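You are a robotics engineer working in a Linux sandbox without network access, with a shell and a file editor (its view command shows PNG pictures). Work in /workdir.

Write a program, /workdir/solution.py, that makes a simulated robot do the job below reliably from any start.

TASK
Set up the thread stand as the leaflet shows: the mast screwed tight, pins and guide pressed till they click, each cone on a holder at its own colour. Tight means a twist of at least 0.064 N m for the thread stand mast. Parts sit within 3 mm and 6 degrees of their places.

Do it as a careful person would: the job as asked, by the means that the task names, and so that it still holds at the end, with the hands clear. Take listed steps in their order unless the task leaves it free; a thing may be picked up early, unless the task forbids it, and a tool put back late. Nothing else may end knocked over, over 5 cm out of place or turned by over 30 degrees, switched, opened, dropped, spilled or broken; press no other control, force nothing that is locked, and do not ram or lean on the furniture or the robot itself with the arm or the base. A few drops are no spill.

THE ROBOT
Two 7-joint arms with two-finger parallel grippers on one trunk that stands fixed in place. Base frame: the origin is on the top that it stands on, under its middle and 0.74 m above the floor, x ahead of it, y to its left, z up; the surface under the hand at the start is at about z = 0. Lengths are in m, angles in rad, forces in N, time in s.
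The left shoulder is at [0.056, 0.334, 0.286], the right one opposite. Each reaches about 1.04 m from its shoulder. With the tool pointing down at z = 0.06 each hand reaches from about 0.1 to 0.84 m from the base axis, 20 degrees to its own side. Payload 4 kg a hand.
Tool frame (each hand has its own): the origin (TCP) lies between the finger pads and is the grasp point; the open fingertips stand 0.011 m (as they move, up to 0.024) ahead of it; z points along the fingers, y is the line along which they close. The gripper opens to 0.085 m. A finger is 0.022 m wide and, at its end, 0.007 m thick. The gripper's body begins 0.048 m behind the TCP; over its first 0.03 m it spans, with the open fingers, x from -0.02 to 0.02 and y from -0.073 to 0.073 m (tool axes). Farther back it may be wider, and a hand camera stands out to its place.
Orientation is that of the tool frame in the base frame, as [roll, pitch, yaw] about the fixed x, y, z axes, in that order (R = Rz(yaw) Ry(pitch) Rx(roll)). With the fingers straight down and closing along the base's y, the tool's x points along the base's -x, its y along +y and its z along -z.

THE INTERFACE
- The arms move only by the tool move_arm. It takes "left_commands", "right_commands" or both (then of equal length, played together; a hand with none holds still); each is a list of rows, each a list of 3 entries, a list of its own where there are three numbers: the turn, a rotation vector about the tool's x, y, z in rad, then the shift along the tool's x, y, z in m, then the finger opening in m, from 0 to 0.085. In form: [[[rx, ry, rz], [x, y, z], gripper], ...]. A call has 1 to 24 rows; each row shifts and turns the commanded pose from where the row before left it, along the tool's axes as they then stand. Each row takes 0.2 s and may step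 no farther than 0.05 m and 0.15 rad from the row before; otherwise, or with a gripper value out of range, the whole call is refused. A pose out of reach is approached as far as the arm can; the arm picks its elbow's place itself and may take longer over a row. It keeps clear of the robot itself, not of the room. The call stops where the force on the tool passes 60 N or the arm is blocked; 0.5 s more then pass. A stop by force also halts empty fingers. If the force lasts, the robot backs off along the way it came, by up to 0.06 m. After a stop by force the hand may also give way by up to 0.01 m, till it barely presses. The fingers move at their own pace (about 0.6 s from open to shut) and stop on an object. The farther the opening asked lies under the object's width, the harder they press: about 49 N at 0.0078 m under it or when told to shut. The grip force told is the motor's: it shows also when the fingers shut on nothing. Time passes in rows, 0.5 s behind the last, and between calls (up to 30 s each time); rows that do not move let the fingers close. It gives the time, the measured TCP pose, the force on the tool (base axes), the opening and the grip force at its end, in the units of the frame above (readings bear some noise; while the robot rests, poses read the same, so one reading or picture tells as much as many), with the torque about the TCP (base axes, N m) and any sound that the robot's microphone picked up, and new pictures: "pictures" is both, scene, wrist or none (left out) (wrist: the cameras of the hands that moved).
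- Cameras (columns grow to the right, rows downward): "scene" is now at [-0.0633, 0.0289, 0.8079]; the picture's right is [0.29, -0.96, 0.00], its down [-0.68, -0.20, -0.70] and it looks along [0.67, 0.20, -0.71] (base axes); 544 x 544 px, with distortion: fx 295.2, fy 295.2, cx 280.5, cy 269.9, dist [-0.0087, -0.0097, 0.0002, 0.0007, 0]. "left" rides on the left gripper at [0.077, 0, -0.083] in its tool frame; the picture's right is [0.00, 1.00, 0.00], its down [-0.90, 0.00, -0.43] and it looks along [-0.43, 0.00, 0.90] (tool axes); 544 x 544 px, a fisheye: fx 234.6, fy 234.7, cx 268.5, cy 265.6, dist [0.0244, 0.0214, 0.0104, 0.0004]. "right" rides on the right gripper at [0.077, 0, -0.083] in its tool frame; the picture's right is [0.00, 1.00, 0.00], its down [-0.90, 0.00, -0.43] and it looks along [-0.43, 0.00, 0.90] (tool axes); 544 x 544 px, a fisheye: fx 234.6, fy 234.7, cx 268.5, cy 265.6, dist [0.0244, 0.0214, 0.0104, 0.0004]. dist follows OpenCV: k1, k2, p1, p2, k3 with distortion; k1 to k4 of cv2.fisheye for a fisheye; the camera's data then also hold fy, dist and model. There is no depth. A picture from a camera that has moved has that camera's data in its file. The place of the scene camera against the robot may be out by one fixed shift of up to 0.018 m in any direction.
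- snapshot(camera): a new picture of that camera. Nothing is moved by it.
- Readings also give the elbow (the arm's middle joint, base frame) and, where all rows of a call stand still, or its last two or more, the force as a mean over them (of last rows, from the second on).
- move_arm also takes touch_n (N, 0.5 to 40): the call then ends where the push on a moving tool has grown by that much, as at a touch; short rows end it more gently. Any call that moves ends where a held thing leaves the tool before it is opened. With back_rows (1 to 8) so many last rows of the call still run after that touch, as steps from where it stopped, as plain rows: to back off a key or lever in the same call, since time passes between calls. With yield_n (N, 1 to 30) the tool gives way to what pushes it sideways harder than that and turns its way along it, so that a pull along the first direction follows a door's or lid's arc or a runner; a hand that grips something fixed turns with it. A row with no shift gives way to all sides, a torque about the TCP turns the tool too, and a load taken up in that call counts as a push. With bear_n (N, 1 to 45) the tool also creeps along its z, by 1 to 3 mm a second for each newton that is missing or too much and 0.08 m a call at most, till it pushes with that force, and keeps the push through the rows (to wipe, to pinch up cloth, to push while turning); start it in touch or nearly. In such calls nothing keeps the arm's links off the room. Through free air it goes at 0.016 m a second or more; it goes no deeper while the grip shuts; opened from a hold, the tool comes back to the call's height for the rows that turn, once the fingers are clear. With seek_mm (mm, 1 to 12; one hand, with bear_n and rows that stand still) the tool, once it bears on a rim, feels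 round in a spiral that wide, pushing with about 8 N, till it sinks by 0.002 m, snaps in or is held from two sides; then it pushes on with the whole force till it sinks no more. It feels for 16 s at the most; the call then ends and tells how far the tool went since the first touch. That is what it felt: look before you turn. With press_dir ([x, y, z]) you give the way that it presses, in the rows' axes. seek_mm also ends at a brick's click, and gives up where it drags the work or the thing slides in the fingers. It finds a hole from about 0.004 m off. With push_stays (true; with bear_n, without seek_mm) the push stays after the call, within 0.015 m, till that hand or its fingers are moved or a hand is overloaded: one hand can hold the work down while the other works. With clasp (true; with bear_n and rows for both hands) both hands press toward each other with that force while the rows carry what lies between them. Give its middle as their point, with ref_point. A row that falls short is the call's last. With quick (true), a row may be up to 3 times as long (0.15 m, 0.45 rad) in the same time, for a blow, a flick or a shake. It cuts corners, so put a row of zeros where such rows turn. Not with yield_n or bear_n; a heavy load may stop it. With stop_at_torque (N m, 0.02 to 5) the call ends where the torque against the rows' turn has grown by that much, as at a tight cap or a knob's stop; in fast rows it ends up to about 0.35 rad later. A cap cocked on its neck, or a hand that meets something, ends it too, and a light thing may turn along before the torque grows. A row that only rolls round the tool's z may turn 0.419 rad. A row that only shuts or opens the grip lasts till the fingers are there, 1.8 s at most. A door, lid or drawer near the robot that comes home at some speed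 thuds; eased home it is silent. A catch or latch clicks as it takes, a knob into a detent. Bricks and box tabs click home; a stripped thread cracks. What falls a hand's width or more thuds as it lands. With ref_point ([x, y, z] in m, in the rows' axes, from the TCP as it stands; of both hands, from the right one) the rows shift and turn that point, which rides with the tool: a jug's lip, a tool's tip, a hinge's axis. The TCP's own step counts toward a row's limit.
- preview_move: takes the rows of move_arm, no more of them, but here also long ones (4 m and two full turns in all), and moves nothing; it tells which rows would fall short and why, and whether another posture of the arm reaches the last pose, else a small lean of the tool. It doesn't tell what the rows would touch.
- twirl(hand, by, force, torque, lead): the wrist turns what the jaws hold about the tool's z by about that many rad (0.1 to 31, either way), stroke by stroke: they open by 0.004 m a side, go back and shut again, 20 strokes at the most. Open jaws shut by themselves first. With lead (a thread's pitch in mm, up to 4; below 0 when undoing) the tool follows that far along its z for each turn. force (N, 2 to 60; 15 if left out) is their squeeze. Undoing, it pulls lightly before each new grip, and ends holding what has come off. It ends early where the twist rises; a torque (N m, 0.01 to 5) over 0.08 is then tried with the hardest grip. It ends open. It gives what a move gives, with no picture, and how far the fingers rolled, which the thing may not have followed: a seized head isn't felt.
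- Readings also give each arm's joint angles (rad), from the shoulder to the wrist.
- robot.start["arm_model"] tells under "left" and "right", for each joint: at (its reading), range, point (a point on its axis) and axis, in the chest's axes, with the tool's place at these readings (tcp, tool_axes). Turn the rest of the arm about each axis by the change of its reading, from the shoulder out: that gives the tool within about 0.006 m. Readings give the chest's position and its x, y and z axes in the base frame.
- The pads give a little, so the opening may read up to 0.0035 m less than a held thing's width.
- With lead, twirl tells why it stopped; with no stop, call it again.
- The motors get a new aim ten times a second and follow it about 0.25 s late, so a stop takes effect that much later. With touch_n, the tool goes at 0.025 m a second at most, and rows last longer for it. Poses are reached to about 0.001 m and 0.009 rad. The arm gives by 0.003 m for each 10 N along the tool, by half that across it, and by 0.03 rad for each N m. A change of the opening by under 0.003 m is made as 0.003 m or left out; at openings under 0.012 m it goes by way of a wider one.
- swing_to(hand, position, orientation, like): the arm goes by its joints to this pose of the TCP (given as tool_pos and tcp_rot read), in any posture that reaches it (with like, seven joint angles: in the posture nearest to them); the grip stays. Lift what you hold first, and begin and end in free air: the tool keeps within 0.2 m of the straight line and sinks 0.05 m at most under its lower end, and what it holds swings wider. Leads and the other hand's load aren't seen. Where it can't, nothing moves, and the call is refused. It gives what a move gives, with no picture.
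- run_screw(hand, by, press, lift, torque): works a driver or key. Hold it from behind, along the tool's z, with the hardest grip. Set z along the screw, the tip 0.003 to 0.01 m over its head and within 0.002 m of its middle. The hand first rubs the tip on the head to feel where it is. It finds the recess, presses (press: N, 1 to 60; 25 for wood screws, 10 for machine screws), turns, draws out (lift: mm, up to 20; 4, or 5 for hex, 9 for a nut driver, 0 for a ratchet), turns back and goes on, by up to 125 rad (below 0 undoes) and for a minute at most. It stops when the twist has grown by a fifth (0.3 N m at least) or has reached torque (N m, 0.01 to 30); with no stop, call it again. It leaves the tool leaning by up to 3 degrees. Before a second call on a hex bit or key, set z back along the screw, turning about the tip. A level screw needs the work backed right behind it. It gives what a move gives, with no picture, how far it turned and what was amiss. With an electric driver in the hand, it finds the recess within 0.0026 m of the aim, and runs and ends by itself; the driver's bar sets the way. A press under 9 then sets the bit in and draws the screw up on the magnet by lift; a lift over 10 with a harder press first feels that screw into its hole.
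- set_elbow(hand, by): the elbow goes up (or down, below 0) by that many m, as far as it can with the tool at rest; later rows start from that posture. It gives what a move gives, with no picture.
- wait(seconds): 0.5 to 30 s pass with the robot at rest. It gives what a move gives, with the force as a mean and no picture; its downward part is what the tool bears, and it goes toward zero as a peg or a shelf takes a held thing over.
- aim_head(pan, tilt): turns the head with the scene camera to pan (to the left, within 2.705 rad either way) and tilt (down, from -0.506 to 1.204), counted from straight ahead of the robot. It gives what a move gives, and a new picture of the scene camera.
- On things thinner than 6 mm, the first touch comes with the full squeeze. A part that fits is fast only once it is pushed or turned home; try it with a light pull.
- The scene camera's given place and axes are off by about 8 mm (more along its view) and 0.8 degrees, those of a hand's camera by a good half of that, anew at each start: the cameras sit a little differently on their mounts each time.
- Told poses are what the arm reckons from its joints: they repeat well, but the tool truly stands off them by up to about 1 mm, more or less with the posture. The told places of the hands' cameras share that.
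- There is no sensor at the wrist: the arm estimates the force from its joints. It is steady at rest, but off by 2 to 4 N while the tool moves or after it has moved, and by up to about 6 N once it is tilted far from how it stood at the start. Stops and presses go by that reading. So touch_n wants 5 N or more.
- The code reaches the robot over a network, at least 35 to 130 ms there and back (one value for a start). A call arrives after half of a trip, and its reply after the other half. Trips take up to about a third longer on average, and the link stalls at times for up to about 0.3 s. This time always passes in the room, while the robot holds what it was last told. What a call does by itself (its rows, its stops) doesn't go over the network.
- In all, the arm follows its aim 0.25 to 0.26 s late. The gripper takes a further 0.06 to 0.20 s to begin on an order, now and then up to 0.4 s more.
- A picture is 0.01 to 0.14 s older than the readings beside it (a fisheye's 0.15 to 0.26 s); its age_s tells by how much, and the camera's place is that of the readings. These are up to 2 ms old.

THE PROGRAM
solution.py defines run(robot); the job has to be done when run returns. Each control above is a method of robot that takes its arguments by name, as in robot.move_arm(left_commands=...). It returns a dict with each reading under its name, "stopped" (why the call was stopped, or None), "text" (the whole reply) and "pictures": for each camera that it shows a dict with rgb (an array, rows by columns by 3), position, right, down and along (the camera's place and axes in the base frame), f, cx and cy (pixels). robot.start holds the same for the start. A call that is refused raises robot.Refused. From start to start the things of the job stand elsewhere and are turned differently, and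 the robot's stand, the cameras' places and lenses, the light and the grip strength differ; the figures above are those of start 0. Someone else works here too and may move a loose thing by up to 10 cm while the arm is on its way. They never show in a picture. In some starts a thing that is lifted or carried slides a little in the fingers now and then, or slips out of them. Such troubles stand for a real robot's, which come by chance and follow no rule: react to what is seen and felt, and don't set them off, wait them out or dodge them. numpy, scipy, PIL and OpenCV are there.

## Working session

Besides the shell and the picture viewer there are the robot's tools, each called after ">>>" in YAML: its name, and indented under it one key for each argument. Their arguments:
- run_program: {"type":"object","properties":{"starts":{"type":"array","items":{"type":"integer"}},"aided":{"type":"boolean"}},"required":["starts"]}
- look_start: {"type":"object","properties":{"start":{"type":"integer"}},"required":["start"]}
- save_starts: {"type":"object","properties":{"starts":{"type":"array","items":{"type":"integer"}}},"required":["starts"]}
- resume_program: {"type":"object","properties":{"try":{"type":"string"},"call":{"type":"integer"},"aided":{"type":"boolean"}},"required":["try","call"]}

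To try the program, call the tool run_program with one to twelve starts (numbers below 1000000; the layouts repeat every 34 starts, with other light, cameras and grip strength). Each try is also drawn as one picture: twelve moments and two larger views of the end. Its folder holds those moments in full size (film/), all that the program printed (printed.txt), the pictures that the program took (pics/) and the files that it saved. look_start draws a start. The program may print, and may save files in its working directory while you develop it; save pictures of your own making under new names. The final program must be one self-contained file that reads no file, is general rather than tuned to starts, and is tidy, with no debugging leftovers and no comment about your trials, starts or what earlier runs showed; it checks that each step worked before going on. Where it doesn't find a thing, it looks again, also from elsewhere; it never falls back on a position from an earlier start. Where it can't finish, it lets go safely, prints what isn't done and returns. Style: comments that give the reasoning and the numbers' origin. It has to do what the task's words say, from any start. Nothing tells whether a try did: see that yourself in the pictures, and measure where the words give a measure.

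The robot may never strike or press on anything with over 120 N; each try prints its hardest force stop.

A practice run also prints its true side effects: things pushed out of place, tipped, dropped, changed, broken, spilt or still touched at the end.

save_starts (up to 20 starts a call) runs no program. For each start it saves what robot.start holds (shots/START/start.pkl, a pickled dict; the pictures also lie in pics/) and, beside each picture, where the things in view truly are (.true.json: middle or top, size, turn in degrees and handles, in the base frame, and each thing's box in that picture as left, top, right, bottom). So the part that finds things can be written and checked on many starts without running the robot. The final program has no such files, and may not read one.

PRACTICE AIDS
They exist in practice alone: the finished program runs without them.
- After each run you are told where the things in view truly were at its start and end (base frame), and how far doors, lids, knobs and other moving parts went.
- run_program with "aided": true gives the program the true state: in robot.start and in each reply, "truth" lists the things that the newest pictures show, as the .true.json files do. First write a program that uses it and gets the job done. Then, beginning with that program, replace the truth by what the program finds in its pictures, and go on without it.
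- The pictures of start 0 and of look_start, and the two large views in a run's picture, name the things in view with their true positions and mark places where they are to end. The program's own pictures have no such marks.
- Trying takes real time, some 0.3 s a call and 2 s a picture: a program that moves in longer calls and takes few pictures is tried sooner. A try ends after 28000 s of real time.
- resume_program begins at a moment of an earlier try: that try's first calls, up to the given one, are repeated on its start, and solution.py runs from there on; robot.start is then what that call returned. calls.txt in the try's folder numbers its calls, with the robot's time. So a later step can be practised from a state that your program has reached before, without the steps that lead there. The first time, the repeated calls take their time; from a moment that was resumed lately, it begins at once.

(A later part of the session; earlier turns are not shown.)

```bash
cd /workdir/dev; cat src/30_plan.py src/35_choose.py src/40_arm.py
```

```text
# ----------------------------------------------------------------------------------------------
# The hand's shape and the arm's reach
# ----------------------------------------------------------------------------------------------
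UPPER_ARM, FOREARM, WRIST_TO_TCP = 0.4208, 0.3144, 0.3095   # from robot.start["arm_model"]
MOST_REACH = 0.718   # shoulder to wrist; the arm is straight at 0.735
MOST_ROLL = 2.85     # the last joint ends at 3.05 rad
CORNERS = np.array(list(itertools.product((0, 1), repeat=3)))


def fingertip(opening):
    """How far the tips stand ahead of the TCP. They swing on 57 mm links: 24 mm shut, 11 mm open."""
    return 0.024 - 0.0572 * (1 - np.sqrt(1 - (opening / 0.1144 - 0.087) ** 2))


@cache
def hand_boxes(opening):
    """The hand as boxes (low corner, high corner) in tool axes, measured in side views of it."""
    tip, y, links = fingertip(opening), opening / 2, 0.062 + 0.13 * opening
    finger = [[(-0.011, y, tip - 0.038), (0.011, y + 0.009, tip)],
              [(-0.015, y, tip - 0.048), (0.015, y + 0.030, tip - 0.036)],
              [(-0.020, max(y - 0.008, min(y, 0.013)), -0.05), (0.020, y + 0.042, tip - 0.046)]]
    other = [[(lo[0], -hi[1], lo[2]), (hi[0], -lo[1], hi[2])] for lo, hi in finger]
    return np.array(finger + other + [
        [(-0.020, -links, -0.100), (0.020, links, -0.048)],     # links and palm
        [(-0.037, -0.015, -0.330), (0.037, 0.015, -0.098)],     # the round wrist, as three boxes
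        [(-0.028, -0.028, -0.330), (0.028, 0.028, -0.098)],
        [(-0.015, -0.037, -0.330), (0.015, 0.037, -0.098)],
        [(-0.057, -0.017, -0.120), (-0.030, 0.017, -0.080)],    # box opposite the camera
        [(0.065, -0.014, -0.116), (0.100, 0.014, -0.080)],      # camera
        [(0.030, -0.008, -0.128), (0.070, 0.008, -0.100)],      # its bracket
        [(0.030, -0.045, -0.165), (0.078, 0.045, -0.140)],      # ledge on the wrist
        [(-0.055, -0.055, -0.360), (0.055, 0.055, -0.250)]])    # wrist joint


@cache
def hand_corners(opening):
    boxes = hand_boxes(opening)
    return np.concatenate([boxes[:, c, (0, 1, 2)] for c in CORNERS])


def posture(shoulder, pose):
    """Joint angles with the elbow straight up, all counted about the upright arm's z or y."""
    wrist = pose.p - WRIST_TO_TCP * pose.R[..., 2] - shoulder
    swing = np.arctan2(wrist[..., 1], wrist[..., 0])
    cos = (length(wrist) ** 2 - UPPER_ARM ** 2 - FOREARM ** 2) / (2 * UPPER_ARM * FOREARM)
    bend = np.arccos(np.clip(cos, -1, 1))
    lift = angle_between(wrist, UP) - np.arctan2(FOREARM * np.sin(bend), UPPER_ARM + FOREARM * np.cos(bend))
    forearm = about(UP, swing) @ about([0, 1, 0], lift + bend)
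    m = np.swapaxes(forearm, -1, -2) @ pose.R * [-1, -1, 1]
    return np.stack([swing, lift, 0 * swing, bend, np.arctan2(m[..., 1, 2], m[..., 0, 2]),
                     np.arccos(np.clip(m[..., 2, 2], -1, 1)), np.arctan2(m[..., 2, 1], -m[..., 2, 0])], -1)


def strain(shoulder, pose, slack=0.0):
    """0 for an easy pose, rising toward the ends of the arm's range, infinite beyond them."""
    wrist = pose.p - WRIST_TO_TCP * pose.R[..., 2] - shoulder
    q = np.abs(posture(shoulder, pose))
    # Each term is 0 where it begins to be awkward and 1 at the limit. The joints end at 2.53 (elbow),
    # 2.04 (wrist bend) and 3.05; a straight wrist, or one over the shoulder, is singular.
    terms = np.stack([(length(wrist) - 0.66) / (MOST_REACH - 0.66), (0.30 - length(wrist[..., :2])) / 0.12,
                      (q[..., 3] - 2.2) / 0.25, (q[..., 4] - 1.3) / 0.8, (q[..., 5] - 1.7) / 0.25,
                      (0.6 - q[..., 5]) / 0.35, (q[..., 6] - 2.5) / (MOST_ROLL - 2.5), (q[..., 0] - 1.9) / 0.5])
    return np.where(terms.max(0) > 1 + slack, np.inf, (np.maximum(terms, 0) ** 2).sum(0))


def leg(a, b, twist=0.0, step=0.04, least=1):
    """Poses from a (left out) to b on a straight line, turning by twist about the vertical on the way."""
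    rest = turn_vector((about(UP, twist) @ a.R).T @ b.R)
    count = max(least, np.ceil(length(b.p - a.p) / step), np.ceil((abs(twist) + length(rest)) / (3.4 * step)))
    s = np.arange(1, count + 1) / count
    return Pose(a.p + np.outer(s, b.p - a.p), about(UP, s * twist) @ a.R @ turn(np.outer(s, rest)))


def twist_between(a, b):
    """The part of the rotation from a to b that is about the vertical."""
    q = Rotation.from_matrix(b.R @ a.R.T).as_quat(canonical=True)
    return 2 * np.arctan2(q[2], q[3])


def rows_for(start, legs, opening):
    rows = []
    for poses in legs:
        for i in range(len(poses)):
            q = poses[i]
            rows.append([turn_vector(start.R.T @ q.R).tolist(), (start.R.T @ (q.p - start.p)).tolist(), opening])
            start = q
    return rows


# ----------------------------------------------------------------------------------------------
# What stands where, and the choice of grips and routes among it
# ----------------------------------------------------------------------------------------------
SHOULDERS = {"left": np.array([0.06, 0.33, 0.286]), "right": np.array([0.06, -0.33, 0.286])}
ARM_BASES = [at_height(s, z) + 0.06 * circle(UP, 20) for s in SHOULDERS.values() for z in np.arange(0, 0.36, 0.02)]
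LEAFLET_TOP = 0.27
APPROACH_GAP, RELEASE_GAP = 0.024, 0.011   # how much wider than the part the fingers are before and after
LIFT = 0.04     # straight up after a grip: out of a collar 16 mm deep, with room for a slide
HOVER = 0.026   # a carried part waits this far over its place, since it may have slid down in the fingers


class Table:
    def __init__(self):
        self.foot = self.board = None
        self.collars = []   # the wooden stands of the pins
        self.loose = []     # parts that are not on the stand yet
        self.done = []      # (kind, colour) of those that are

    def seat(self, kind, colour=None):
        return Part(kind, at_height(self.foot.ring(colour) if colour else self.foot.centre, HANDLING[kind].seat), UP)

    @property
    def stand(self):
        return [self.seat(*step) for step in self.done]

    def parts(self, but=None):
        return [p for p in self.stand + self.collars + self.loose if p is not but]

    def obstacles(self, parts):
        points = np.concatenate([p.surface for p in parts + self.foot.bosses] + ARM_BASES)
        return points[points[:, 2] > self.floor(points) + 0.002]

    def floor(self, points, wider=0.0):
        """The height of the table, board, foot or leaflet under the points."""
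        from_foot = length((points - self.foot.centre)[..., :2])
        z = np.where(from_foot < FOOT_RADIUS + 0.003, FOOT_TOP, 0.0)
        if self.board is None:   # only the room right round the foot is known to be low
            return np.where(from_foot > 0.28, LEAFLET_TOP, z)
        # The leaflet, 0.42 m wide, leans back at 60 degrees from a line a little off the board's edge.
        along, out = np.moveaxis(self.board.local(points), -1, 0)
        behind = (np.abs(along) < 0.27 + wider) & (out < 0.46 + wider)
        leaflet = behind * np.clip((out + wider - BOARD_HALF[1] - 0.01) * np.tan(rad(60)), 0, LEAFLET_TOP)
        return np.maximum(np.maximum(z, leaflet), BOARD_TOP * (self.board.outside(points) < 0.003))

    def headroom(self, side, poses, opening, held=None):
        """How far the hand, its load and the arm stay above the floor."""
        corners = hand_corners(opening)
        points = poses.world(np.vstack([corners, held.surface[::7]]) if held else corners)
        swing, lift = posture(SHOULDERS[side], poses).T[:2]
        elbow = SHOULDERS[side] + UPPER_ARM * (heading(swing) * np.sin(lift)[:, None] + np.outer(np.cos(lift), UP))
        links = np.concatenate([np.linspace(end, elbow, 6)[1:] for end in
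                                (SHOULDERS[side] + 0 * elbow, poses.p - WRIST_TO_TCP * poses.R[..., 2])])
        return min((points[..., 2] - self.floor(points)).min(), (links[..., 2] - 0.055 - self.floor(links, 0.04)).min())


def clearance(poses, opening, points, held=None):
    """How near the hand or its load comes to any of the points, up to 0.03 m."""
    axes = np.moveaxis(poses.R, 2, 0)
    x, y, z = local = np.float32(axes @ points.T - (axes * poses.p).sum(2, keepdims=True)).reshape(3, -1)
    near = local[:, (np.abs(x) < np.where(z > -0.05, 0.05, 0.13)) & (np.abs(y) < 0.11) & (np.abs(z + 0.16) < 0.22)]
    low, high = np.float32(np.moveaxis(hand_boxes(opening)[..., None], 1, 0))
    gap = np.sqrt((np.maximum(np.maximum(low - near, near - high), 0) ** 2).sum(1).min(initial=0.03 ** 2))
    if held:
        near = local[:, x * x + y * y + z * z < 0.19 ** 2].T
        h = (near - held.base) @ held.axis
        out = length(near - held.at(h)) - (held.kind.wire[0] + 0.008 if held.kind.wire else held.kind.radius)
        gap = np.hypot(np.maximum(out, 0), np.maximum(np.maximum(-h, h - held.kind.height), 0)).min(initial=gap)
    return gap


def crowding(gap, wanted):
    return np.inf if gap < 0.002 else 4 * max(1 - gap / wanted, 0) ** 2


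def in_order(costs, rest):
    """Yields (cost, result), cheapest first. rest(i) gives the remainder of choice i's cost, and its
    result; that takes long, so it is only asked for choices that can still be the cheapest."""
    waiting = []
    for i in np.argsort(costs)[:np.isfinite(costs).sum()]:
        while waiting and waiting[0][0] <= costs[i]:
            yield heapq.heappop(waiting)[::2]
        more, result = rest(i)
        if np.isfinite(more):
            heapq.heappush(waiting, (costs[i] + more, i, result))
    while waiting:
        yield heapq.heappop(waiting)[::2]


NO_WAY = (np.inf, None)
SPINS = rad(np.arange(0, 360, 12.0))


def slant(poses):
    return angle_between(poses.R[..., 2], -UP)


def placing(held, target, near):
    """The tool pose, turned as little as may be from the axes near, that puts the held part at target."""
    R = shortest_turn(near @ held.axis, target.axis) @ near
    return Pose(target.middle - R @ held.middle, R)


@dataclass(frozen=True, eq=False)
class Place:
    """Where a part is to be put: its middle, its tilt, and from how far above it must come straight down."""
    middle: np.ndarray
    tilt: float = 0.0
    depth: float = 0.0


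def placings(table, side, held, place, parts):
    """The ways to lower a held part onto its place, among the parts, and to draw back from it."""
    lean = np.arctan2(held.axis[0], -held.axis[2])
    pitch = lean - np.copysign(place.tilt, lean)
    R = about(UP, SPINS) @ about([0, 1, 0], pitch) @ pointing_down(UP, 0).R
    poses = Pose(place.middle - R @ held.middle, R)
    rises = np.outer(np.linspace(0, max(place.depth, 0.028) + HOVER, 7), UP)
    costs = np.maximum(*(strain(SHOULDERS[side], poses.shifted(rises[i])) for i in (0, -1)))
    if place.tilt > rad(60):   # a lying part is easiest to take with its top toward the arm
        costs += 2 * angle_between(R @ held.axis, at_height(SHOULDERS[side] - place.middle, 0)) ** 2
    if not np.isfinite(costs).any():
        return iter(())
    mates = [p for p in parts if length((p.base - place.middle)[:2]) < 0.002]   # they pass between the fingers
    around = table.obstacles([p for p in parts if p not in mates])
    around = around[length((around - place.middle)[:, :2]) < 0.17 + 0.25 * np.sin(slant(poses[0]))]
    opening = HANDLING[held.kind].width + RELEASE_GAP

    def rest(i):
        path = Pose(poses.p[i] + rises, R[[i] * len(rises)])
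        cost = crowding(clearance(path, opening, around), 0.012)
        if np.isfinite(cost) and table.headroom(side, path[:1], opening) > 0.001 and all(
                clearance(path[:1], opening, p.surface) > 0.001 for p in mates):
            return cost, poses[i]
        return NO_WAY

    return in_order(costs, rest)


def backed_off(grip):
    """Where the hand waits before a grip: back along its fingers, with their tips above the cones."""
    back = np.clip((0.135 - grip.p[..., 2]) / np.cos(slant(grip)), 0.055, 0.11)
    return grip.shifted(-back[..., None] * grip.R[..., 2])


def above_floor(table, poses, opening):
    """The poses, raised where the fingertips would come within 2 mm of the floor."""
    fingers = poses.world(hand_corners(opening).reshape(8, -1, 3)[:, [0, 3]].reshape(-1, 3))
    return poses.shifted(np.multiply.outer(np.maximum(table.floor(fingers) + 0.002 - fingers[..., 2], 0).max(-1), UP))


def grips(table, side, part, others, leans, then):
    """The ways to take a part. The fingers close across its axis, and the hand may lean against that
    axis, for reach or room. then(held) is the cost of going on with the part held so."""
    spec, tip = HANDLING[part.kind], fingertip(HANDLING[part.kind].width)
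    spin, lean = (x.ravel() for x in np.meshgrid(SPINS, rad(leans)))
    y = about(part.axis, spin) @ (unit(np.cross(UP, part.axis)) if part.tilt > 0.1 else across(part.axis)[0])
    z = turn(y * lean[:, None]) @ -part.axis
    low = spec.grip[int(part.lies)]
    # The part's axis crosses the pads 12 mm from their end, and their lowest corner is at low.
    poses = Pose(part.at(low + 0.012 * np.cos(lean) + 0.011 * np.abs(np.sin(lean))) - z * (tip - 0.012),
                 np.stack([np.cross(y, z), y, z], -1))
    poses = above_floor(table, poses, spec.width)
    line = poses.local(part.at(np.arange(low, spec.grip[2], 0.001)))
    contact = 0.001 * (np.abs(line - [0, 0, tip - 0.019]) < [0.011, 0.002, 0.019]).all(-1).sum(1)
    # With the camera close to the part's axis, the part would hide its own place.
    camera_off_axis = length(np.cross(poses.world(np.array([[0.077, 0, -0.083]]))[:, 0] - part.base, part.axis))
    costs = (0.3 * (slant(poses) / rad(25)) ** 2 + 0.3 * (lean / rad(25)) ** 2 + ramp(contact, 0.009, 0.003) ** 2
             + ramp(camera_off_axis, 0.06, 0.03) ** 2
             + np.max([strain(SHOULDERS[side], q) for q in (poses, backed_off(poses), poses.shifted(LIFT * UP))], 0))
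    costs[(slant(poses) > rad(62)) | (contact < 0.003)] = np.inf
    around, opening = table.obstacles(others), spec.width + APPROACH_GAP
    around = around[length((around - part.middle)[:, :2]) < 0.35]

    def room(i):
        grip = poses[i]
        path = batch([grip.shifted(LIFT * UP), *leg(backed_off(grip), grip, step=0.02)])
        cost = crowding(clearance(path, opening, around), 0.012)
        if np.isfinite(cost) and min(table.headroom(side, path, opening), clearance(path, opening, part.surface)) > 0.001:
            return cost, grip
        return NO_WAY

    by_lean = costs.reshape(len(leans), -1)

    def best_of_lean(k):
        cost, grip = next(in_order(by_lean[k], lambda i: room(k * len(SPINS) + i)), NO_WAY)
        return (cost - by_lean[k].min() + then(part.held_in(grip)), grip) if grip else NO_WAY

    return in_order(by_lean.min(1), best_of_lean)


def routes(table, side, start, goal, opening, held):
    """The ways from start to goal: up, across (straight or bent) and down. Each is a list of (pose, twist)."""
    shoulder, around = SHOULDERS[side], table.obstacles(table.parts())

    def raised(pose, level):
        higher = [pose.shifted(UP * rise) for rise in np.linspace(max(level - pose.p[2], 0), 0, 8)]
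        return higher[np.argmax(np.r_[np.isfinite(strain(shoulder, batch(higher[:-1]))), True])]

    def path(stops, step):
        return [leg(a, b, twist, step) for (a, _), (b, twist) in zip([(start, 0), *stops], stops)]

    choices, costs, shorter = [], [], twist_between(start, goal)
    inward = unit(at_height(shoulder - (start.p + goal.p) / 2, 0))
    aside = unit(np.cross(UP, goal.p - start.p))
    for rise in (0, 0.03, 0.06, 0.10, 0.15, 0.21):
        a, b = (raised(q, min(max(start.p[2], goal.p[2]) + rise, 0.37)) for q in (start, goal))
        for twist in (shorter, shorter - np.copysign(2 * np.pi, shorter)):
            middle = leg(a, b, twist, step=9, least=2)[0]
            for bend in (0 * UP, 0.1 * inward + 0.06 * UP, 0.2 * inward + 0.1 * UP, 0.12 * aside, -0.12 * aside):
                stops = [(a, 0), (middle.shifted(bend), twist / 2), (b, twist / 2), (goal, 0)]
                legs = path(stops, 0.04)
                poses = Pose(np.concatenate([q.p for q in legs]), np.concatenate([q.R for q in legs]))
                choices.append(stops)
                costs.append(0.02 * len(poses) + length(bend) + 0.2 * strain(shoulder, poses, slack=0.15).mean())

    def rest(i):
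        cost = 0
        for poses, wanted in zip(path(choices[i], 0.015), (0.006, 0.028, 0.028, 0.006)):
            points = around[around[:, 2] > poses.p[:, 2].min() - (0.19 if held else 0.06)]
            cost += crowding(min(clearance(poses, opening, points, held), table.headroom(side, poses, opening, held)), wanted)
            if not np.isfinite(cost):
                break
        return cost, choices[i]

    return in_order(np.array(costs), rest)


# ----------------------------------------------------------------------------------------------
# Driving one arm
# ----------------------------------------------------------------------------------------------
OPEN = 0.085
STIFFNESS = 2200.0   # N/m, of arm and pads together when pressing down
JOINT_SIGNS = {"left": (-1, 1, 1, 1, 1, 1, 1), "right": (1, 1, -1, 1, -1, 1, -1)}   # against posture()


def apart(a, b):
    """The distance and the angle between two poses."""
    return length(a.p - b.p), length(turn_vector(a.R.T @ b.R))


class Arm:
    def __init__(self, robot, side):
        self.robot, self.side, self.shoulder = robot, side, SHOULDERS[side]
        self.eye = Eye()
        self.opening = OPEN    # as asked for
        self.held = None       # the part in the fingers, in tool axes
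        self.clicked = self.parked = False
        self.free_force = 0.0
        self.note(robot.start)

    def note(self, reply):
        axes = Rotation.from_euler("xyz", reply[self.side + "_tcp_rot"]).as_matrix()
        self.pose = Pose(np.array(reply[self.side + "_tool_pos"], float), axes)
        self.width, self.force = reply[self.side + "_grip_width"], reply[self.side + "_force"][2]
        heard = str(reply.get("heard"))
        self.clicked = "snap" in heard or self.clicked and "pop" not in heard   # it pops when it comes out again
        return reply.get("stopped")

    @property
    def load(self):
        return self.held.carried_by(self.pose)

    @property
    def gap(self):
        """How far apart the fingers are meant to be."""
        return HANDLING[self.held.kind].width if self.held else self.opening

    @property
    def push(self):
        return self.force - self.free_force

    def play(self, rows, **options):
        """Returns whether a touch ended the rows."""
        self.parked = False
        for i in range(0, len(rows), 24):
            stopped = self.note(self.robot.move_arm(**{self.side + "_commands": rows[i:i + 24]}, **options))
            if self.held and self.width < 0.003:
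                lost, self.held = self.load, None
                raise Dropped(lost)
            if stopped and not (options and "as was asked" in stopped):
                raise Trouble(f"the {self.side} arm was stopped: {stopped}")
            if stopped:
                return True
        return False

    def move(self, goal, step=0.03, **options):
        return self.play(rows_for(self.pose, [leg(self.pose, goal, step=step)], self.opening), **options)

    def nudge(self, up):
        self.move(self.pose.shifted(up * UP))

    def feel_to(self, goal):
        """A slow move among things, which should touch none."""
        if self.move(goal, step=0.005, touch_n=12):
            self.nudge(0.01)
            raise Trouble("the hand met something on its way")

    def settle(self, goal, within=0.0004):
        """Friction leaves the tool up to a millimetre short, so ask for the remainder again."""
        for _ in range(5):
            shift, angle = apart(self.pose, goal)
            if shift < within and angle < 12 * within:
                break
            self.move(goal, step=0.01)

    def grip(self, opening):
        self.opening = opening
        self.move(self.pose)

    def let_go(self):
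        opening, self.held = self.gap + RELEASE_GAP, None
        self.grip(opening)

    def rise(self, by):
        """Up, or back along the fingers too if straight up is out of reach."""
        for way in (UP, unit(UP - self.pose.R[:, 2]), -self.pose.R[:, 2]):
            if np.isfinite(strain(self.shoulder, self.pose.shifted(by * way), slack=0.2)):
                return self.move(self.pose.shifted(by * way), step=0.012)

    def hop(self, goal):
        """A short way over things: up first and down last."""
        top = max(self.pose.p[2], goal.p[2])
        self.settle(Pose(at_height(self.pose.p, top), self.pose.R), 0.002)
        self.settle(Pose(at_height(goal.p, top), goal.R), 0.0015)
        self.settle(goal)

    def lower(self, by, force=7):
        """Straight down till something bears; returns whether something did. A touch is told 0.25 s late,
        so rows of 1.5 mm overshoot by some 4 N; longer ones serve where no touch is expected. The force
        reading wanders while the arm moves, so a touch counts when it recurs at the same height."""
        self.free_force, lowest, last = self.force, self.pose.p[2] - by, np.inf
        down = self.pose.R.T @ -UP
        for _ in range(5):
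            way = self.pose.p[2] - lowest
            steps = [0.0015] * 8 + [0.003] * int((way - 0.028) / 0.003) if way > 0.05 else []
            steps += [0.0015] * max(int((way - sum(steps)) / 0.0015 + 1), 1)
            if not self.play([[[0, 0, 0], (down * step).tolist(), self.opening] for step in steps], touch_n=force):
                return False
            if self.clicked or self.pose.p[2] > last - 0.0012:
                break
            last = self.pose.p[2]
        return True

    def press(self, most, lowest):
        """Press down till it clicks, the push is most, or the tool has sunk to lowest; then ease off."""
        for _ in range(25):
            if self.clicked or self.push > most - 1 or self.pose.p[2] < lowest:
                break
            self.nudge(-np.clip((most - self.push) / STIFFNESS, 0.0008, 0.003))
        hardest = self.push
        self.ease()
        return hardest

    def ease(self):
        """Take the push off but for a little, so as not to pull on what has just been put there."""
        for _ in range(4):
            if self.push > 5:
                self.nudge((self.push - 3) / STIFFNESS * 0.9)

    def look(self):
        self.note(self.robot.wait(seconds=0.5))   # the picture is up to 0.26 s old
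        return View(self.robot.snapshot(camera=self.side)["pictures"][self.side], self.eye, self.pose, self.width)

    def can_follow(self, stops):
        for step in (0.05, 0.08, 0.12, 0.2):
            legs = [leg(a, b, twist, step) for (a, _), (b, twist) in zip([(self.pose, 0), *stops], stops)]
            if len(rows := rows_for(self.pose, legs, self.opening)) <= 24:
                return "every row is in reach" in self.robot.preview_move(**{self.side + "_commands": rows})["text"]
        return False

    def follow(self, stops):
        """Up, across and down in separate calls: the arm would cut the corners of a single one."""
        (a, _), (middle, first), (b, second), (goal, _) = stops
        step = 0.025 if self.held else 0.04
        if apart(self.pose, a)[0] > 0.002:
            self.move(a, step)
        self.play(rows_for(self.pose, [leg(self.pose, middle, first, step), leg(middle, b, second, step)], self.opening))
        shift, angle = apart(self.pose, b)
        if shift > 0.015 or angle > 0.08:
            raise Trouble(f"the {self.side} arm fell short of its way")
        self.settle(b, 0.002)
        if b.p[2] - goal.p[2] > 0.06:
            self.move(goal.shifted(0.04 * UP), step)
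        if apart(self.pose, goal)[0] > 0.002:
            self.feel_to(goal)
        self.settle(goal, 0.001)

    @property
    def parking(self):
        """Out to its own side, above everything on the table, with all joints near their middles."""
        out = np.copysign(rad(45), self.shoulder[1])
        return pointing_down(at_height(self.shoulder + 0.40 * heading(out), 0.36), out + np.pi)

    def climb(self):
        """To parking height, drawing in toward the shoulder as far as the reach asks."""
        for _ in range(2):
            self.rise(np.clip(self.parking.p[2] - self.pose.p[2], 0, 0.08))
        out = at_height(self.pose.p - self.shoulder, 0)
        self.move(Pose(at_height(self.shoulder + unit(out) * np.clip(length(out), 0.3, 0.55), self.parking.p[2]), self.pose.R))

    def swing_home(self):
        """By the joints, which also undoes what posture the elbow has drifted into. Begin high up."""
        pose = self.parking
        self.note(self.robot.swing_to(hand=self.side, position=pose.p.tolist(),
                                      orientation=Rotation.from_matrix(pose.R).as_euler("xyz").tolist(),
                                      like=(posture(self.shoulder, pose) * JOINT_SIGNS[self.side]).tolist()))
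        self.parked = True


class Dropped(Trouble):
    def __init__(self, part):
        super().__init__(f"the {part.kind.name} slipped out of the fingers")
        self.part = part
```

```bash
cd /workdir/dev; cat src/50_job.py
```

```text
# ----------------------------------------------------------------------------------------------
# The job
# ----------------------------------------------------------------------------------------------
# The leaflet's steps, each a list of (kind, colour of its place); within a step the order is free.
STEPS = [[(MAST, None)], [(PIN, c) for c in COLOURS], [(HOLDER, c) for c in COLOURS],
         [(CONES[c], c) for c in COLOURS], [(GUIDE, None)]]
LEANS = np.array([0, *(s * a for a in (8, 15, 22, 30, 38, 45, 52, 60, 68, 75, 83, 90, 100, 110) for s in (1, -1))])
TWIST = 0.2        # N m: three times what the task calls tight, half of what the fingers can give
HARDEST = 53       # N: a click takes up to 45, and the arm stops itself at 60
MOST_TROUBLES = 8  # in a row, before the job is given up
# Where to feel for a hole, in units of the step between tries. Across the fingers a part is centred
# by them, so the first tries are along them.
FEELING = sorted(((x + y % 2 / 2, y * 0.87) for x in range(-4, 4) for y in range(-2, 3)),
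                 key=lambda q: np.hypot(q[0], 1.4 * q[1]))[:15]


def called(step):
    kind, colour = step
    return f"{kind.name} at {colour}" if kind in (PIN, HOLDER) else kind.name


class Job:
    def __init__(self, robot):
        self.robot, self.table = robot, Table()
        self.arms = [Arm(robot, side) for side in SHOULDERS]
        self.workers = []   # the arms that reach the stand and whose cameras are calibrated
        self.slack = None   # the step whose part is on the stand, but not yet screwed or clicked home
        self.hint = None    # where a part that has gone was last

    # -- getting about -------------------------------------------------------------------------
    def travel(self, arm, goal):
        """Returns False, with this arm unmoved, if there is no way there."""
        for other in self.arms:
            if other is not arm:
                self.park(other)
        for _, stops in itertools.islice(routes(self.table, arm.side, arm.pose, goal, arm.gap, arm.held), 4):
            if arm.can_follow(stops):
                arm.follow(stops)
                return True
        return False

    def park(self, arm):
        if arm.parked:
            return
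        ways = routes(self.table, arm.side, arm.pose, arm.parking, arm.gap, None) if self.table.foot else ()
        for _, stops in itertools.islice(ways, 4):
            if arm.can_follow(stops):
                arm.follow(stops)
                break
        else:
            arm.climb()
        arm.swing_home()

    def look_down_on(self, point, arm, spin):
        """A view from over point, or as near to there as the arm reaches. The camera is turned by spin
        from the last joint's middle."""
        out = at_height(point - arm.shoulder, 0)
        farthest = np.sqrt((MOST_REACH - 0.012) ** 2 - (point[2] + WRIST_TO_TCP - arm.shoulder[2]) ** 2)
        place = at_height(arm.shoulder + unit(out) * np.clip(length(out), 0.24, farthest), point[2])
        arm.opening = OPEN
        if self.travel(arm, pointing_down(place, np.arctan2(out[1], out[0]) + np.pi + spin)):
            return [arm.look()]
        return []

    def nearest_arm(self, point):
        return min(self.workers, key=lambda a: abs(length((point - a.shoulder)[:2]) - 0.45) + 0.12 * a.parked)

    def reach_over(self, point, opening):
        """Bring a hand over point with its fingers straight down and its last joint in mid range."""
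        poses = pointing_down(np.tile(point, (len(SPINS), 1)), SPINS)
        for arm in sorted(self.workers, key=lambda a: a.parked):
            costs = strain(arm.shoulder, poses) + posture(arm.shoulder, poses)[:, 6] ** 2
            around = self.table.obstacles([p for p in self.table.parts() if length((p.base - point)[:2]) > 0.01])
            for i in np.flatnonzero(np.isfinite(costs)):
                costs[i] += 3 * crowding(clearance(batch([poses[i], poses[i].shifted(-0.03 * UP)]), opening, around), 0.012)
            arm.opening = opening
            if np.isfinite(costs.min()) and self.travel(arm, poses[costs.argmin()]):
                return arm
        raise Trouble("neither hand gets over the stand")

    # -- finding things ------------------------------------------------------------------------
    def get_ready(self):
        """Learn how the hands' cameras sit, and what stands where."""
        table = self.table
        for arm in self.arms:   # both out of the way before either swings
            if not arm.parked:
                arm.climb()
        for arm in self.arms:
            arm.swing_home()
        table.foot = self.foot_from_head()
        seen = {arm: self.calibrated_views(arm) for arm in self.arms}
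        views = [view for some in seen.values() for view in some]
        if not views:
            raise Trouble("neither hand gets over the foot")
        board, green = spot_board(views, table.foot.centre)
        collared = search(COLLARED, views, board.centre, 0.35, [], 3, lambda p: board.outside(p) < -0.015)
        if green < 0.5 or not collared:
            raise Trouble("the board with its pins was not found")
        # The pins stand on the board's far side from the leaflet.
        side = -np.sign(board.local(np.mean([c.base for c in collared], 0))[1])
        table.board = board = replace(board, toward_leaflet=side * board.toward_leaflet)
        self.workers = [arm for arm in self.arms if seen[arm]]
        for end in sorted((-0.2, 0.2), key=lambda s: self.nearest_arm(board.centre + s * board.along).parked):
            views += self.survey(board.centre + end * board.along)
        for kind in (*CONES.values(), HOLDER, MAST, GUIDE, PIN):
            self.add_found(kind, views, board.centre, 0.45)

    def foot_from_head(self):
        picture = self.robot.snapshot(camera="scene")["pictures"]["scene"]
        for pan in (0.0, 0.7, -0.7, None):
            score, foot = spot_foot(View(picture, Eye()), (0.5, 0.0), 0.6)
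            if score > 0.03:
                return foot
            if pan is not None:
                picture = self.robot.aim_head(pan=pan, tilt=0.9)["pictures"]["scene"]
        raise Trouble("the foot of the stand was not found")

    def calibrated_views(self, arm):
        """Views of the foot's rings from two heights, two places and two sides tell the camera's mount.
        There are none if the arm does not get down over the foot."""
        for _ in range(3):
            arm.eye, views, feet = Eye(), [], []
            for back, z, spin in ((0.12, 0.22, -1.75), (0, 0.22, -1.75), (0, 0.15, -1.75), (0, 0.15, 1.75), (0.12, 0.22, 1.75)):
                centre = self.table.foot.centre
                seen = self.look_down_on(at_height(centre + back * unit(at_height(arm.shoulder - centre, 0)), z), arm, spin)
                if not seen and z < 0.2 and len(views) < 3:
                    return []
                for view in seen:
                    score, foot = spot_foot(view, centre, 0.2)
                    if score > 0.1:
                        self.table.foot = foot
                        views.append(view)
                        feet.append(foot)
            if len(views) >= 4:
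                foot, share = calibrate(feet, views)
                if share > 0.7:
                    self.table.foot = foot
                    balance(foot, views)
                    return views
        raise Trouble(f"the {arm.side} camera could not be calibrated on the foot")

    def survey(self, point, height=0.23):
        """Two views of a spot, from opposite sides."""
        arm = self.nearest_arm(point)
        spins = (-1.4, 1.4) if posture(arm.shoulder, arm.pose)[6] > 0 else (1.4, -1.4)   # the nearer one first
        return [view for spin in spins for view in self.look_down_on(at_height(point, height), arm, spin)]

    def open_steps(self, kind=None):
        return [step for steps in STEPS for step in steps if step not in self.table.done and kind in (None, step[0])]

    def missing(self, kind):
        return len(self.open_steps(kind)) - sum(p.kind is kind for p in self.table.loose)

    def add_found(self, kind, views, near, half):
        table = self.table
        if kind is PIN and views:
            table.collars += [replace(p, kind=COLLAR) for p in search(
                COLLARED, views, near, half, table.parts(), 3 - len(table.collars), lambda p: table.board.outside(p) < -0.015)]
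            for collar in table.collars:
                pin = replace(collar, kind=PIN)
                if self.missing(PIN) and all(length(p.base - pin.base) > 0.01 for p in table.loose) and stands(
                        pin, views, table.parts()):
                    table.loose.append(pin)
        for level, allowed in ((BOARD_TOP / 2, lambda p: table.board.outside(p) < 0.25 and table.floor(p) < 0.05),
                               (FOOT_TOP + 0.003, lambda p: length((p - table.foot.centre)[:2]) < FOOT_RADIUS + 0.04)):
            if views and self.missing(kind):
                table.loose += search(kind, views, near, half, table.parts(), self.missing(kind), allowed, level)

    def find(self, kind):
        """Look round, from where it was last, till all parts of the kind are accounted for."""
        board = self.table.board
        points = [board.centre + a * board.along + b * board.toward_leaflet
                  for a, b in ((0, -0.03), (0.18, 0), (-0.18, 0), (0.36, 0), (-0.36, 0), (0.12, -0.2), (-0.12, -0.2))]
        if self.hint is not None:
            points = [self.hint, *sorted(points, key=lambda p: length(p - self.hint))]
        for point in points:
            if not self.missing(kind):
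                return
            views = self.survey(point)
            for view in views:
                self.follow_foot(view)
                self.follow_others(view)
            for step in self.open_steps(kind):   # a part that fell may have fallen onto its seat
                if kind in (HOLDER, *CONES.values()) and views and self.missing(kind) and self.is_seated(step, views, 0.7):
                    self.table.done.append(step)
            self.add_found(kind, views, point, 0.25)
        if self.missing(kind):
            raise Trouble(f"a {kind.name} was not found")

    def follow_foot(self, view, hidden_by=()):
        """Each arm's reckoning is off by about a millimetre in its own way, and the foot may get moved,
        so it is measured anew in every view. Returns whether it was seen."""
        table = self.table
        others = [*table.parts(), *hidden_by]
        foot, found = fit_foot(table.foot, [view], others)
        if found.count > 100 and found.share < 0.5:
            _, foot = spot_foot(view, table.foot.centre, 0.15)
            foot, found = fit_foot(foot or table.foot, [view], hidden_by, (10, 7, 4, 2.5, 1.5))
        if found.count > 60 and found.share >= 0.5:
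            table.foot = foot
            return True
        return False

    def follow_others(self, view, but=None):
        """Anything else near the hand that has plainly gone from its place is sought in this view."""
        table = self.table
        for part in [p for p in table.loose if p is not but and p.kind is not PIN]:
            if length(part.middle - view.camera.p) < 0.35 and view.sees(part.surface[::9]).mean() > 0.8:
                found = fit([part], [view], 0.004, 0.05, table.parts(but=part), (5, 3, 1.5))
                if found.count > 50 and found.share < 0.3:
                    for moved in search(part.kind, [view], part.middle, 0.15, table.parts(but=part), 1, np.any):
                        table.loose[table.loose.index(part)] = moved

    def locate(self, part, views):
        """The part as these close views show it."""
        table = self.table
        for collar in table.collars:   # it shows better than the pin in it
            if part.kind is PIN and not part.lies and length(collar.base - part.base) < 0.006:
                found = refit(replace(collar, kind=COLLARED), views, [p for p in table.parts(but=part) if p is not collar])
                return replace(found.part, kind=PIN) if found.support > 0.45 else None
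        found = refit(part, views, table.parts(but=part))
        return found.part if found.support > 0.45 and found.count > 20 else None

    def is_seated(self, step, views, support=0.45):
        """Whether the views show the step's part on its seat."""
        seat = self.table.seat(*step)
        others = [self.table.seat(*s) for s in self.table.done if s != step]
        found = fit([seat], views, (0.001, 0.001, 0.004), 0.02, others + self.table.foot.bosses, pivot=seat.base)
        return found.support > support and found.share > 0.3 and abs(found.part.base[2] - seat.base[2]) < 0.0035

    # -- choosing ------------------------------------------------------------------------------
    def place_for(self, step):
        spec = HANDLING[step[0]]
        return Place(self.table.seat(*step).middle, depth=spec.entry - spec.seat)

    def ways_to_put(self, arm, held, places, but=None):
        """(cost, pose, place), the cheapest first."""
        parts = self.table.parts(but)
        ways = [zip(placings(self.table, arm.side, held, place, parts), itertools.repeat(place)) for place in places]
        return ((cost, pose, place) for (cost, pose), place in heapq.merge(*ways, key=lambda way: way[0][0]))

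    def ways_to_take(self, part, places):
        """(cost, arm, grip, the part as meant) for the grips from which it can be put on one of the places."""
        def by(arm, meant):
            def then(held):
                return next(self.ways_to_put(arm, held, places, but=part), NO_WAY)[0]
            return ((cost + 0.25 * arm.parked, arm, grip, meant)
                    for cost, grip in grips(self.table, arm.side, meant, self.table.parts(but=part), LEANS, then))
        either_way = [Part(PIN, part.at(PIN.height), -part.axis)] * (part.kind is PIN and bool(part.lies))   # its ends are alike
        return heapq.merge(*itertools.starmap(by, itertools.product(self.workers, [part, *either_way])), key=lambda way: way[0])

    def free_places(self, kind, tilt, but=None):
        """The three roomiest spots of the board, to put a part down on for a new grip."""
        table = self.table
        spots = grid(table.board.centre, 0.3, 0.02, BOARD_TOP).reshape(-1, 3)
        room = np.min([length((spots - p.middle)[:, :2]) - (0.06 if p.kind.wire else 0.03) for p in table.parts(but)]
                      + [length((spots - table.foot.centre)[:, :2]) - FOOT_RADIUS, -table.board.outside(spots)], 0)
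        places = []
        for _ in range(3):
            spot = spots[room.argmax()]
            places.append(Place(spot + UP * kind.resting_height(tilt), tilt))
            room[length(spots - spot) < 0.06] = -np.inf
        return places

    # -- taking, carrying, putting down ----------------------------------------------------------
    def take(self, listed, ways):
        table, spec = self.table, HANDLING[listed.kind]
        for _, arm, grip, part in itertools.islice(ways, 5):
            arm.opening = spec.width + APPROACH_GAP
            if self.travel(arm, backed_off(grip)):
                break
        else:
            raise Trouble(f"the hand found no way to the {listed.kind.name}")
        table.loose[table.loose.index(listed)] = part
        self.hint, views = part.middle, []
        for at_the_part in (False, True):
            views.append(arm.look())
            if not at_the_part:
                self.follow_foot(views[0])
                self.follow_others(views[0], but=part)
            seen = self.locate(part, views)
            if seen is None or length(seen.middle - part.middle) > 0.008 or angle_between(seen.axis, part.axis) > 0.2:
                table.loose.remove(part)
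                table.loose += [seen] if seen else []
                self.add_found(part.kind, views[-1:], part.middle, 0.16)
                raise Trouble(f"the {part.kind.name} is not where it was")
            grip = above_floor(table, placing(part.held_in(grip), seen, grip.R), spec.width)
            table.loose[table.loose.index(part)] = part = seen
            if not at_the_part:
                arm.settle(backed_off(grip), 0.0015)
                arm.feel_to(grip)
            arm.settle(grip, 0.0006)
        arm.grip(0.0)
        table.loose.remove(part)
        if abs(arm.width - spec.width) > 0.005:
            arm.grip(spec.width + APPROACH_GAP)
            raise Trouble(f"the fingers did not close on the {part.kind.name} as they should")
        held = part.held_in(arm.pose)
        axis = unit(held.axis * [1, 0, 1])   # the fingers centre and square it
        arm.held = Part(part.kind, held.middle * [1, 0, 1] - axis * part.kind.height / 2, axis)
        arm.move(arm.pose.shifted(LIFT * UP), step=0.008)
        return arm

    def follow_load(self, arm, view):
        """A held pin is a dark mirror and can't be made out; its length is felt instead."""
        if arm.held.kind is not PIN:
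            found = track(arm.load, view)
            if found.support < 0.35:
                raise Trouble(f"the {arm.held.kind.name} is not in the fingers as it should be")
            arm.held = found.part.held_in(arm.pose)

    def carry(self, arm, places):
        """Take the load to over one of the places. Returns that place."""
        for _, pose, place in itertools.islice(self.ways_to_put(arm, arm.held, places), 6):
            if self.travel(arm, pose.shifted(UP * (place.depth + HOVER))):
                return place
        raise Trouble(f"there is no way to carry the {arm.held.kind.name} there")

    def put_down(self, arm, places):
        """Put the load down on the board, to be taken anew."""
        place = self.carry(arm, places)
        with suppress(Trouble):
            self.follow_load(arm, arm.look())
        target = posed(arm.held.kind, place.middle, place.tilt, arm.load.axis)
        arm.hop(placing(arm.held, target, arm.pose.R).shifted(HOVER * UP))
        arm.lower(HOVER + 0.012)
        arm.ease()
        arm.let_go()
        self.hint = place.middle
        if round(np.degrees(place.tilt)) in (0, target.kind.lying):   # else it topples, and is looked for
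            self.table.loose.append(target)
        arm.rise(0.06)

    # -- putting together ------------------------------------------------------------------------
    def aim(self, arm, step):
        """Measure the load and its seat in one view, so that the camera's errors cancel. Returns the tool
        pose that seats the load, or None if the hand is not nearly over that pose."""
        view = arm.look()
        self.follow_load(arm, view)
        seen = self.follow_foot(view, [arm.load])
        seat = self.table.seat(*step)
        if step[0] is GUIDE:   # the mast's own knob tells best where its tip is
            mast, *others = self.table.stand
            found = fit([mast], [view], (0.002, 0.002, FIXED), 0.01, [*others, arm.load], pivot=mast.at(0.15))
            if found.share > 0.5:
                seat, seen = replace(seat, base=at_height(found.part.at(0.16), seat.base[2])), True
        if not seen:
            raise Trouble("the stand is not where it was")
        goal = placing(arm.held, seat, arm.pose.R)
        shift, angle = apart(arm.pose, Pose(at_height(goal.p, arm.pose.p[2]), goal.R))
        return goal if shift < 0.012 and angle < 0.1 else None

    def feel_length(self, arm, goal):
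        """Touch the flat top of the boss with the pin, beside the hole: that tells how far the pin stands
        out of the fingers. Returns the goal put right by that."""
        spec = HANDLING[PIN]
        beside = 0.0078 * unit(at_height(goal.R[:, 1], 0))
        beside *= np.sign(beside @ (goal.p - self.table.foot.centre))   # away from the mast
        arm.hop(Pose(at_height(goal.p + beside, arm.pose.p[2]), goal.R))
        arm.lower(arm.load.base[2] - spec.entry + 0.008)
        slid = arm.load.base[2] - spec.entry
        if slid < -0.005:
            raise Trouble("the pin is not in the fingers as it should be")
        arm.held = arm.load.moved(-slid * UP).held_in(arm.pose)
        return goal.shifted(slid * UP)

    def feel_in(self, arm, goal):
        """Lower the load till it is on or in its mate. Where it lands on the rim, try next to there."""
        spec = HANDLING[arm.held.kind]
        over = spec.entry - spec.seat + 0.003
        sideways = unit(at_height(goal.R[:, 1], 0))
        spacing = 0.003 if over > 0.05 else 0.0015   # holders and cones have wide mouths
        rim = spec.entry
        for x, y in FEELING:
            arm.hop(goal.shifted(spacing * (x * np.cross(sideways, UP) + y * sideways) + (over + rim - spec.entry) * UP))
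            landed = arm.lower(arm.load.base[2] - spec.seat + 0.008)
            height = arm.load.base[2]
            if not landed or height < spec.seat - 0.004:
                break
            if arm.clicked or height < spec.caught + rim - spec.entry:
                if height > spec.seat + 0.008:   # a bore that is a little askew binds on the pin
                    arm.lower(height - spec.seat + 0.004, force=16)
                return
            rim = max(rim, height)   # higher than expected if the load has slid down since the last look
            arm.ease()
        raise Trouble(f"the {arm.held.kind.name} would not go on")

    def put_on(self, arm, steps):
        """Put the load on the handiest of its places."""
        kind, spec = arm.held.kind, HANDLING[arm.held.kind]
        depth = spec.entry - spec.seat
        for _ in range(3):
            places = [self.place_for(step) for step in steps]
            step = steps[places.index(self.carry(arm, places))]
            goal = self.aim(arm, step)
            if goal and kind is PIN:
                goal = self.feel_length(arm, goal)
            elif goal:
                arm.hop(goal.shifted((depth + 0.004) * UP))
                goal = self.aim(arm, step)
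            if goal:
                break
        else:
            raise Trouble(f"the {kind.name} could not be lined up")
        arm.clicked = False
        self.feel_in(arm, goal)
        if kind in (PIN, GUIDE):   # a pin begins to slide through the fingers at about 30 N
            arm.press(24 if kind is PIN else HARDEST, arm.pose.p[2] - depth)
        arm.ease()
        arm.let_go()
        self.table.done.append(step)
        self.slack = step if kind is MAST or kind in (PIN, GUIDE) and not arm.clicked else None
        arm.rise(max(goal.p[2] + max(depth, 0.028) + HOVER - arm.pose.p[2], 0))
        if not self.slack and not arm.clicked:
            view = arm.look()
            self.follow_foot(view)
            if not self.is_seated(step, [view]):
                self.take_back(step)

    def take_back(self, step):
        """The step's part is not on its seat after all."""
        self.table.done.remove(step)
        self.slack, self.hint = None, self.table.seat(*step).middle
        raise Trouble(f"the {called(step)} is not on its seat")

    def look_at_stand(self, arm, point):
        """Look at the stand from where the hand is. Returns the view, and the point as it has moved with the foot."""
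        view, before = arm.look(), self.table.foot.centre
        self.follow_foot(view)
        if length(self.table.foot.centre - before) > 0.008:
            raise Trouble("the stand is not where it was")
        return view, point + self.table.foot.centre - before

    def press_home(self, step):
        """Press on the top of a pin or the guide with the shut fingers till it clicks."""
        kind = step[0]
        on_top = self.table.seat(*step).at(kind.height + fingertip(0))
        arm = self.reach_over(on_top + 0.03 * UP, 0.0)
        _, on_top = self.look_at_stand(arm, on_top)
        arm.hop(Pose(on_top + 0.016 * UP, arm.pose.R))
        arm.clicked = False
        felt = arm.lower(0.02)
        if felt:
            arm.press(HARDEST, on_top[2] - 0.005)
        home = felt and (arm.clicked or arm.pose.p[2] < on_top[2] + 0.002)
        arm.rise(0.03)
        if not felt:
            self.take_back(step)
        if not home:
            raise Trouble(f"the {called(step)} did not click")

    def screw_tight(self, step):
        """Take the knob from straight above and turn it till the twist rises: four turns of 1.25 mm."""
        opening, on_knob = HANDLING[MAST].width + APPROACH_GAP, at_height(self.table.foot.centre, 0.172)
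        arm = self.reach_over(on_knob + 0.055 * UP, opening)
        view, on_knob = self.look_at_stand(arm, on_knob)
        mast = self.table.seat(*step).moved(0.003 * UP)
        if fit([mast], [view], (0.001, 0.001, 0.003), 0.03, pivot=mast.base).share < 0.4:
            self.take_back(step)
        grip = Pose(on_knob, arm.pose.R)
        arm.settle(grip.shifted(0.055 * UP), 0.001)
        arm.feel_to(grip)
        arm.settle(grip)
        stops = 0
        for _ in range(5):   # a second stop right after the first shows that it was no passing stiffness
            stops += "twist" in str(arm.note(self.robot.twirl(hand=arm.side, by=31, force=15, torque=TWIST, lead=1.25)))
            if stops == 2:
                break
        arm.grip(opening)
        arm.rise(0.055)
        view, _ = self.look_at_stand(arm, on_knob)
        if stops < 2 or not self.is_seated(step, [view]):
            raise Trouble("the mast did not screw down")

    def next_part(self):
        """Deal with one part of the leaflet's present step: the most awkward one, while all places are free."""
        table = self.table
        present = next(steps for steps in STEPS if self.open_steps()[0] in steps)
        for kind in [kind for kind, _ in present if self.missing(kind)]:
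            return self.find(kind)
        choices = []
        for part in [p for p in table.loose if any(p.kind is kind for kind, _ in present)]:
            steps = self.open_steps(part.kind)
            ways = self.ways_to_take(part, [self.place_for(step) for step in steps])
            best = next(ways, NO_WAY)
            choices.append((best[0], part, steps, itertools.chain([best], ways)))
        cost, part, steps, ways = max(choices, key=lambda c: c[0] if c[0] < 6 else -1)
        if cost < 6:
            return self.put_on(self.take(part, ways), steps)
        # No grip suits both where it is and where it goes: stand it on the board, or else turn it there.
        for tilt in rad(HANDLING[part.kind].put_down):
            places = self.free_places(part.kind, tilt, but=part)
            if next(self.ways_to_take(part, places), NO_WAY)[0] < 8:
                return self.put_down(self.take(part, self.ways_to_take(part, places)), places)
        table.loose.remove(part)   # it may have been seen wrongly
        raise Trouble(f"the {part.kind.name} is out of reach")

    def come_free(self):
        """After trouble: draw back, and put down what is held."""
        for arm in self.arms:
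            if not arm.parked:
                with suppress(Trouble):
                    arm.rise(np.clip(0.2 - arm.pose.p[2], 0.02, 0.08 if arm.held else 0.06))
            for tilt in rad(HANDLING[arm.held.kind].put_down if arm.held else ()):
                if arm.held:
                    with suppress(Trouble):
                        self.put_down(arm, self.free_places(arm.held.kind, tilt))
            if arm.held:
                with suppress(Trouble):
                    arm.lower(arm.load.middle[2])
                    arm.let_go()
                    arm.rise(0.06)

    def work(self):
        troubles, most_done = 0, 0
        while self.open_steps() or self.slack:
            try:
                if not self.workers:
                    self.get_ready()
                elif self.slack:
                    (self.screw_tight if self.slack[0] is MAST else self.press_home)(self.slack)
                    self.slack = None
                else:
                    self.next_part()
            except Trouble as trouble:
                print(f"{trouble}; trying again")
                if isinstance(trouble, Dropped):
                    self.hint = trouble.part.middle
                self.come_free()
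            troubles += 1
            if len(self.table.done) > most_done and not self.slack:
                troubles, most_done = 0, len(self.table.done)
            if troubles > MOST_TROUBLES:
                raise Trouble("too many goes at one step")


def run(robot):
    job = Job(robot)
    try:
        job.work()
    except (Trouble, robot.Refused) as trouble:
        print(f"giving up: {trouble}")
        job.come_free()
    for arm in job.arms:
        job.park(arm)
    undone = [called(step) for step in job.open_steps()] + ([f"fastening the {called(job.slack)}"] if job.slack else [])
    print("not done: " + ", ".join(undone) if undone else "the thread stand is set up")
```

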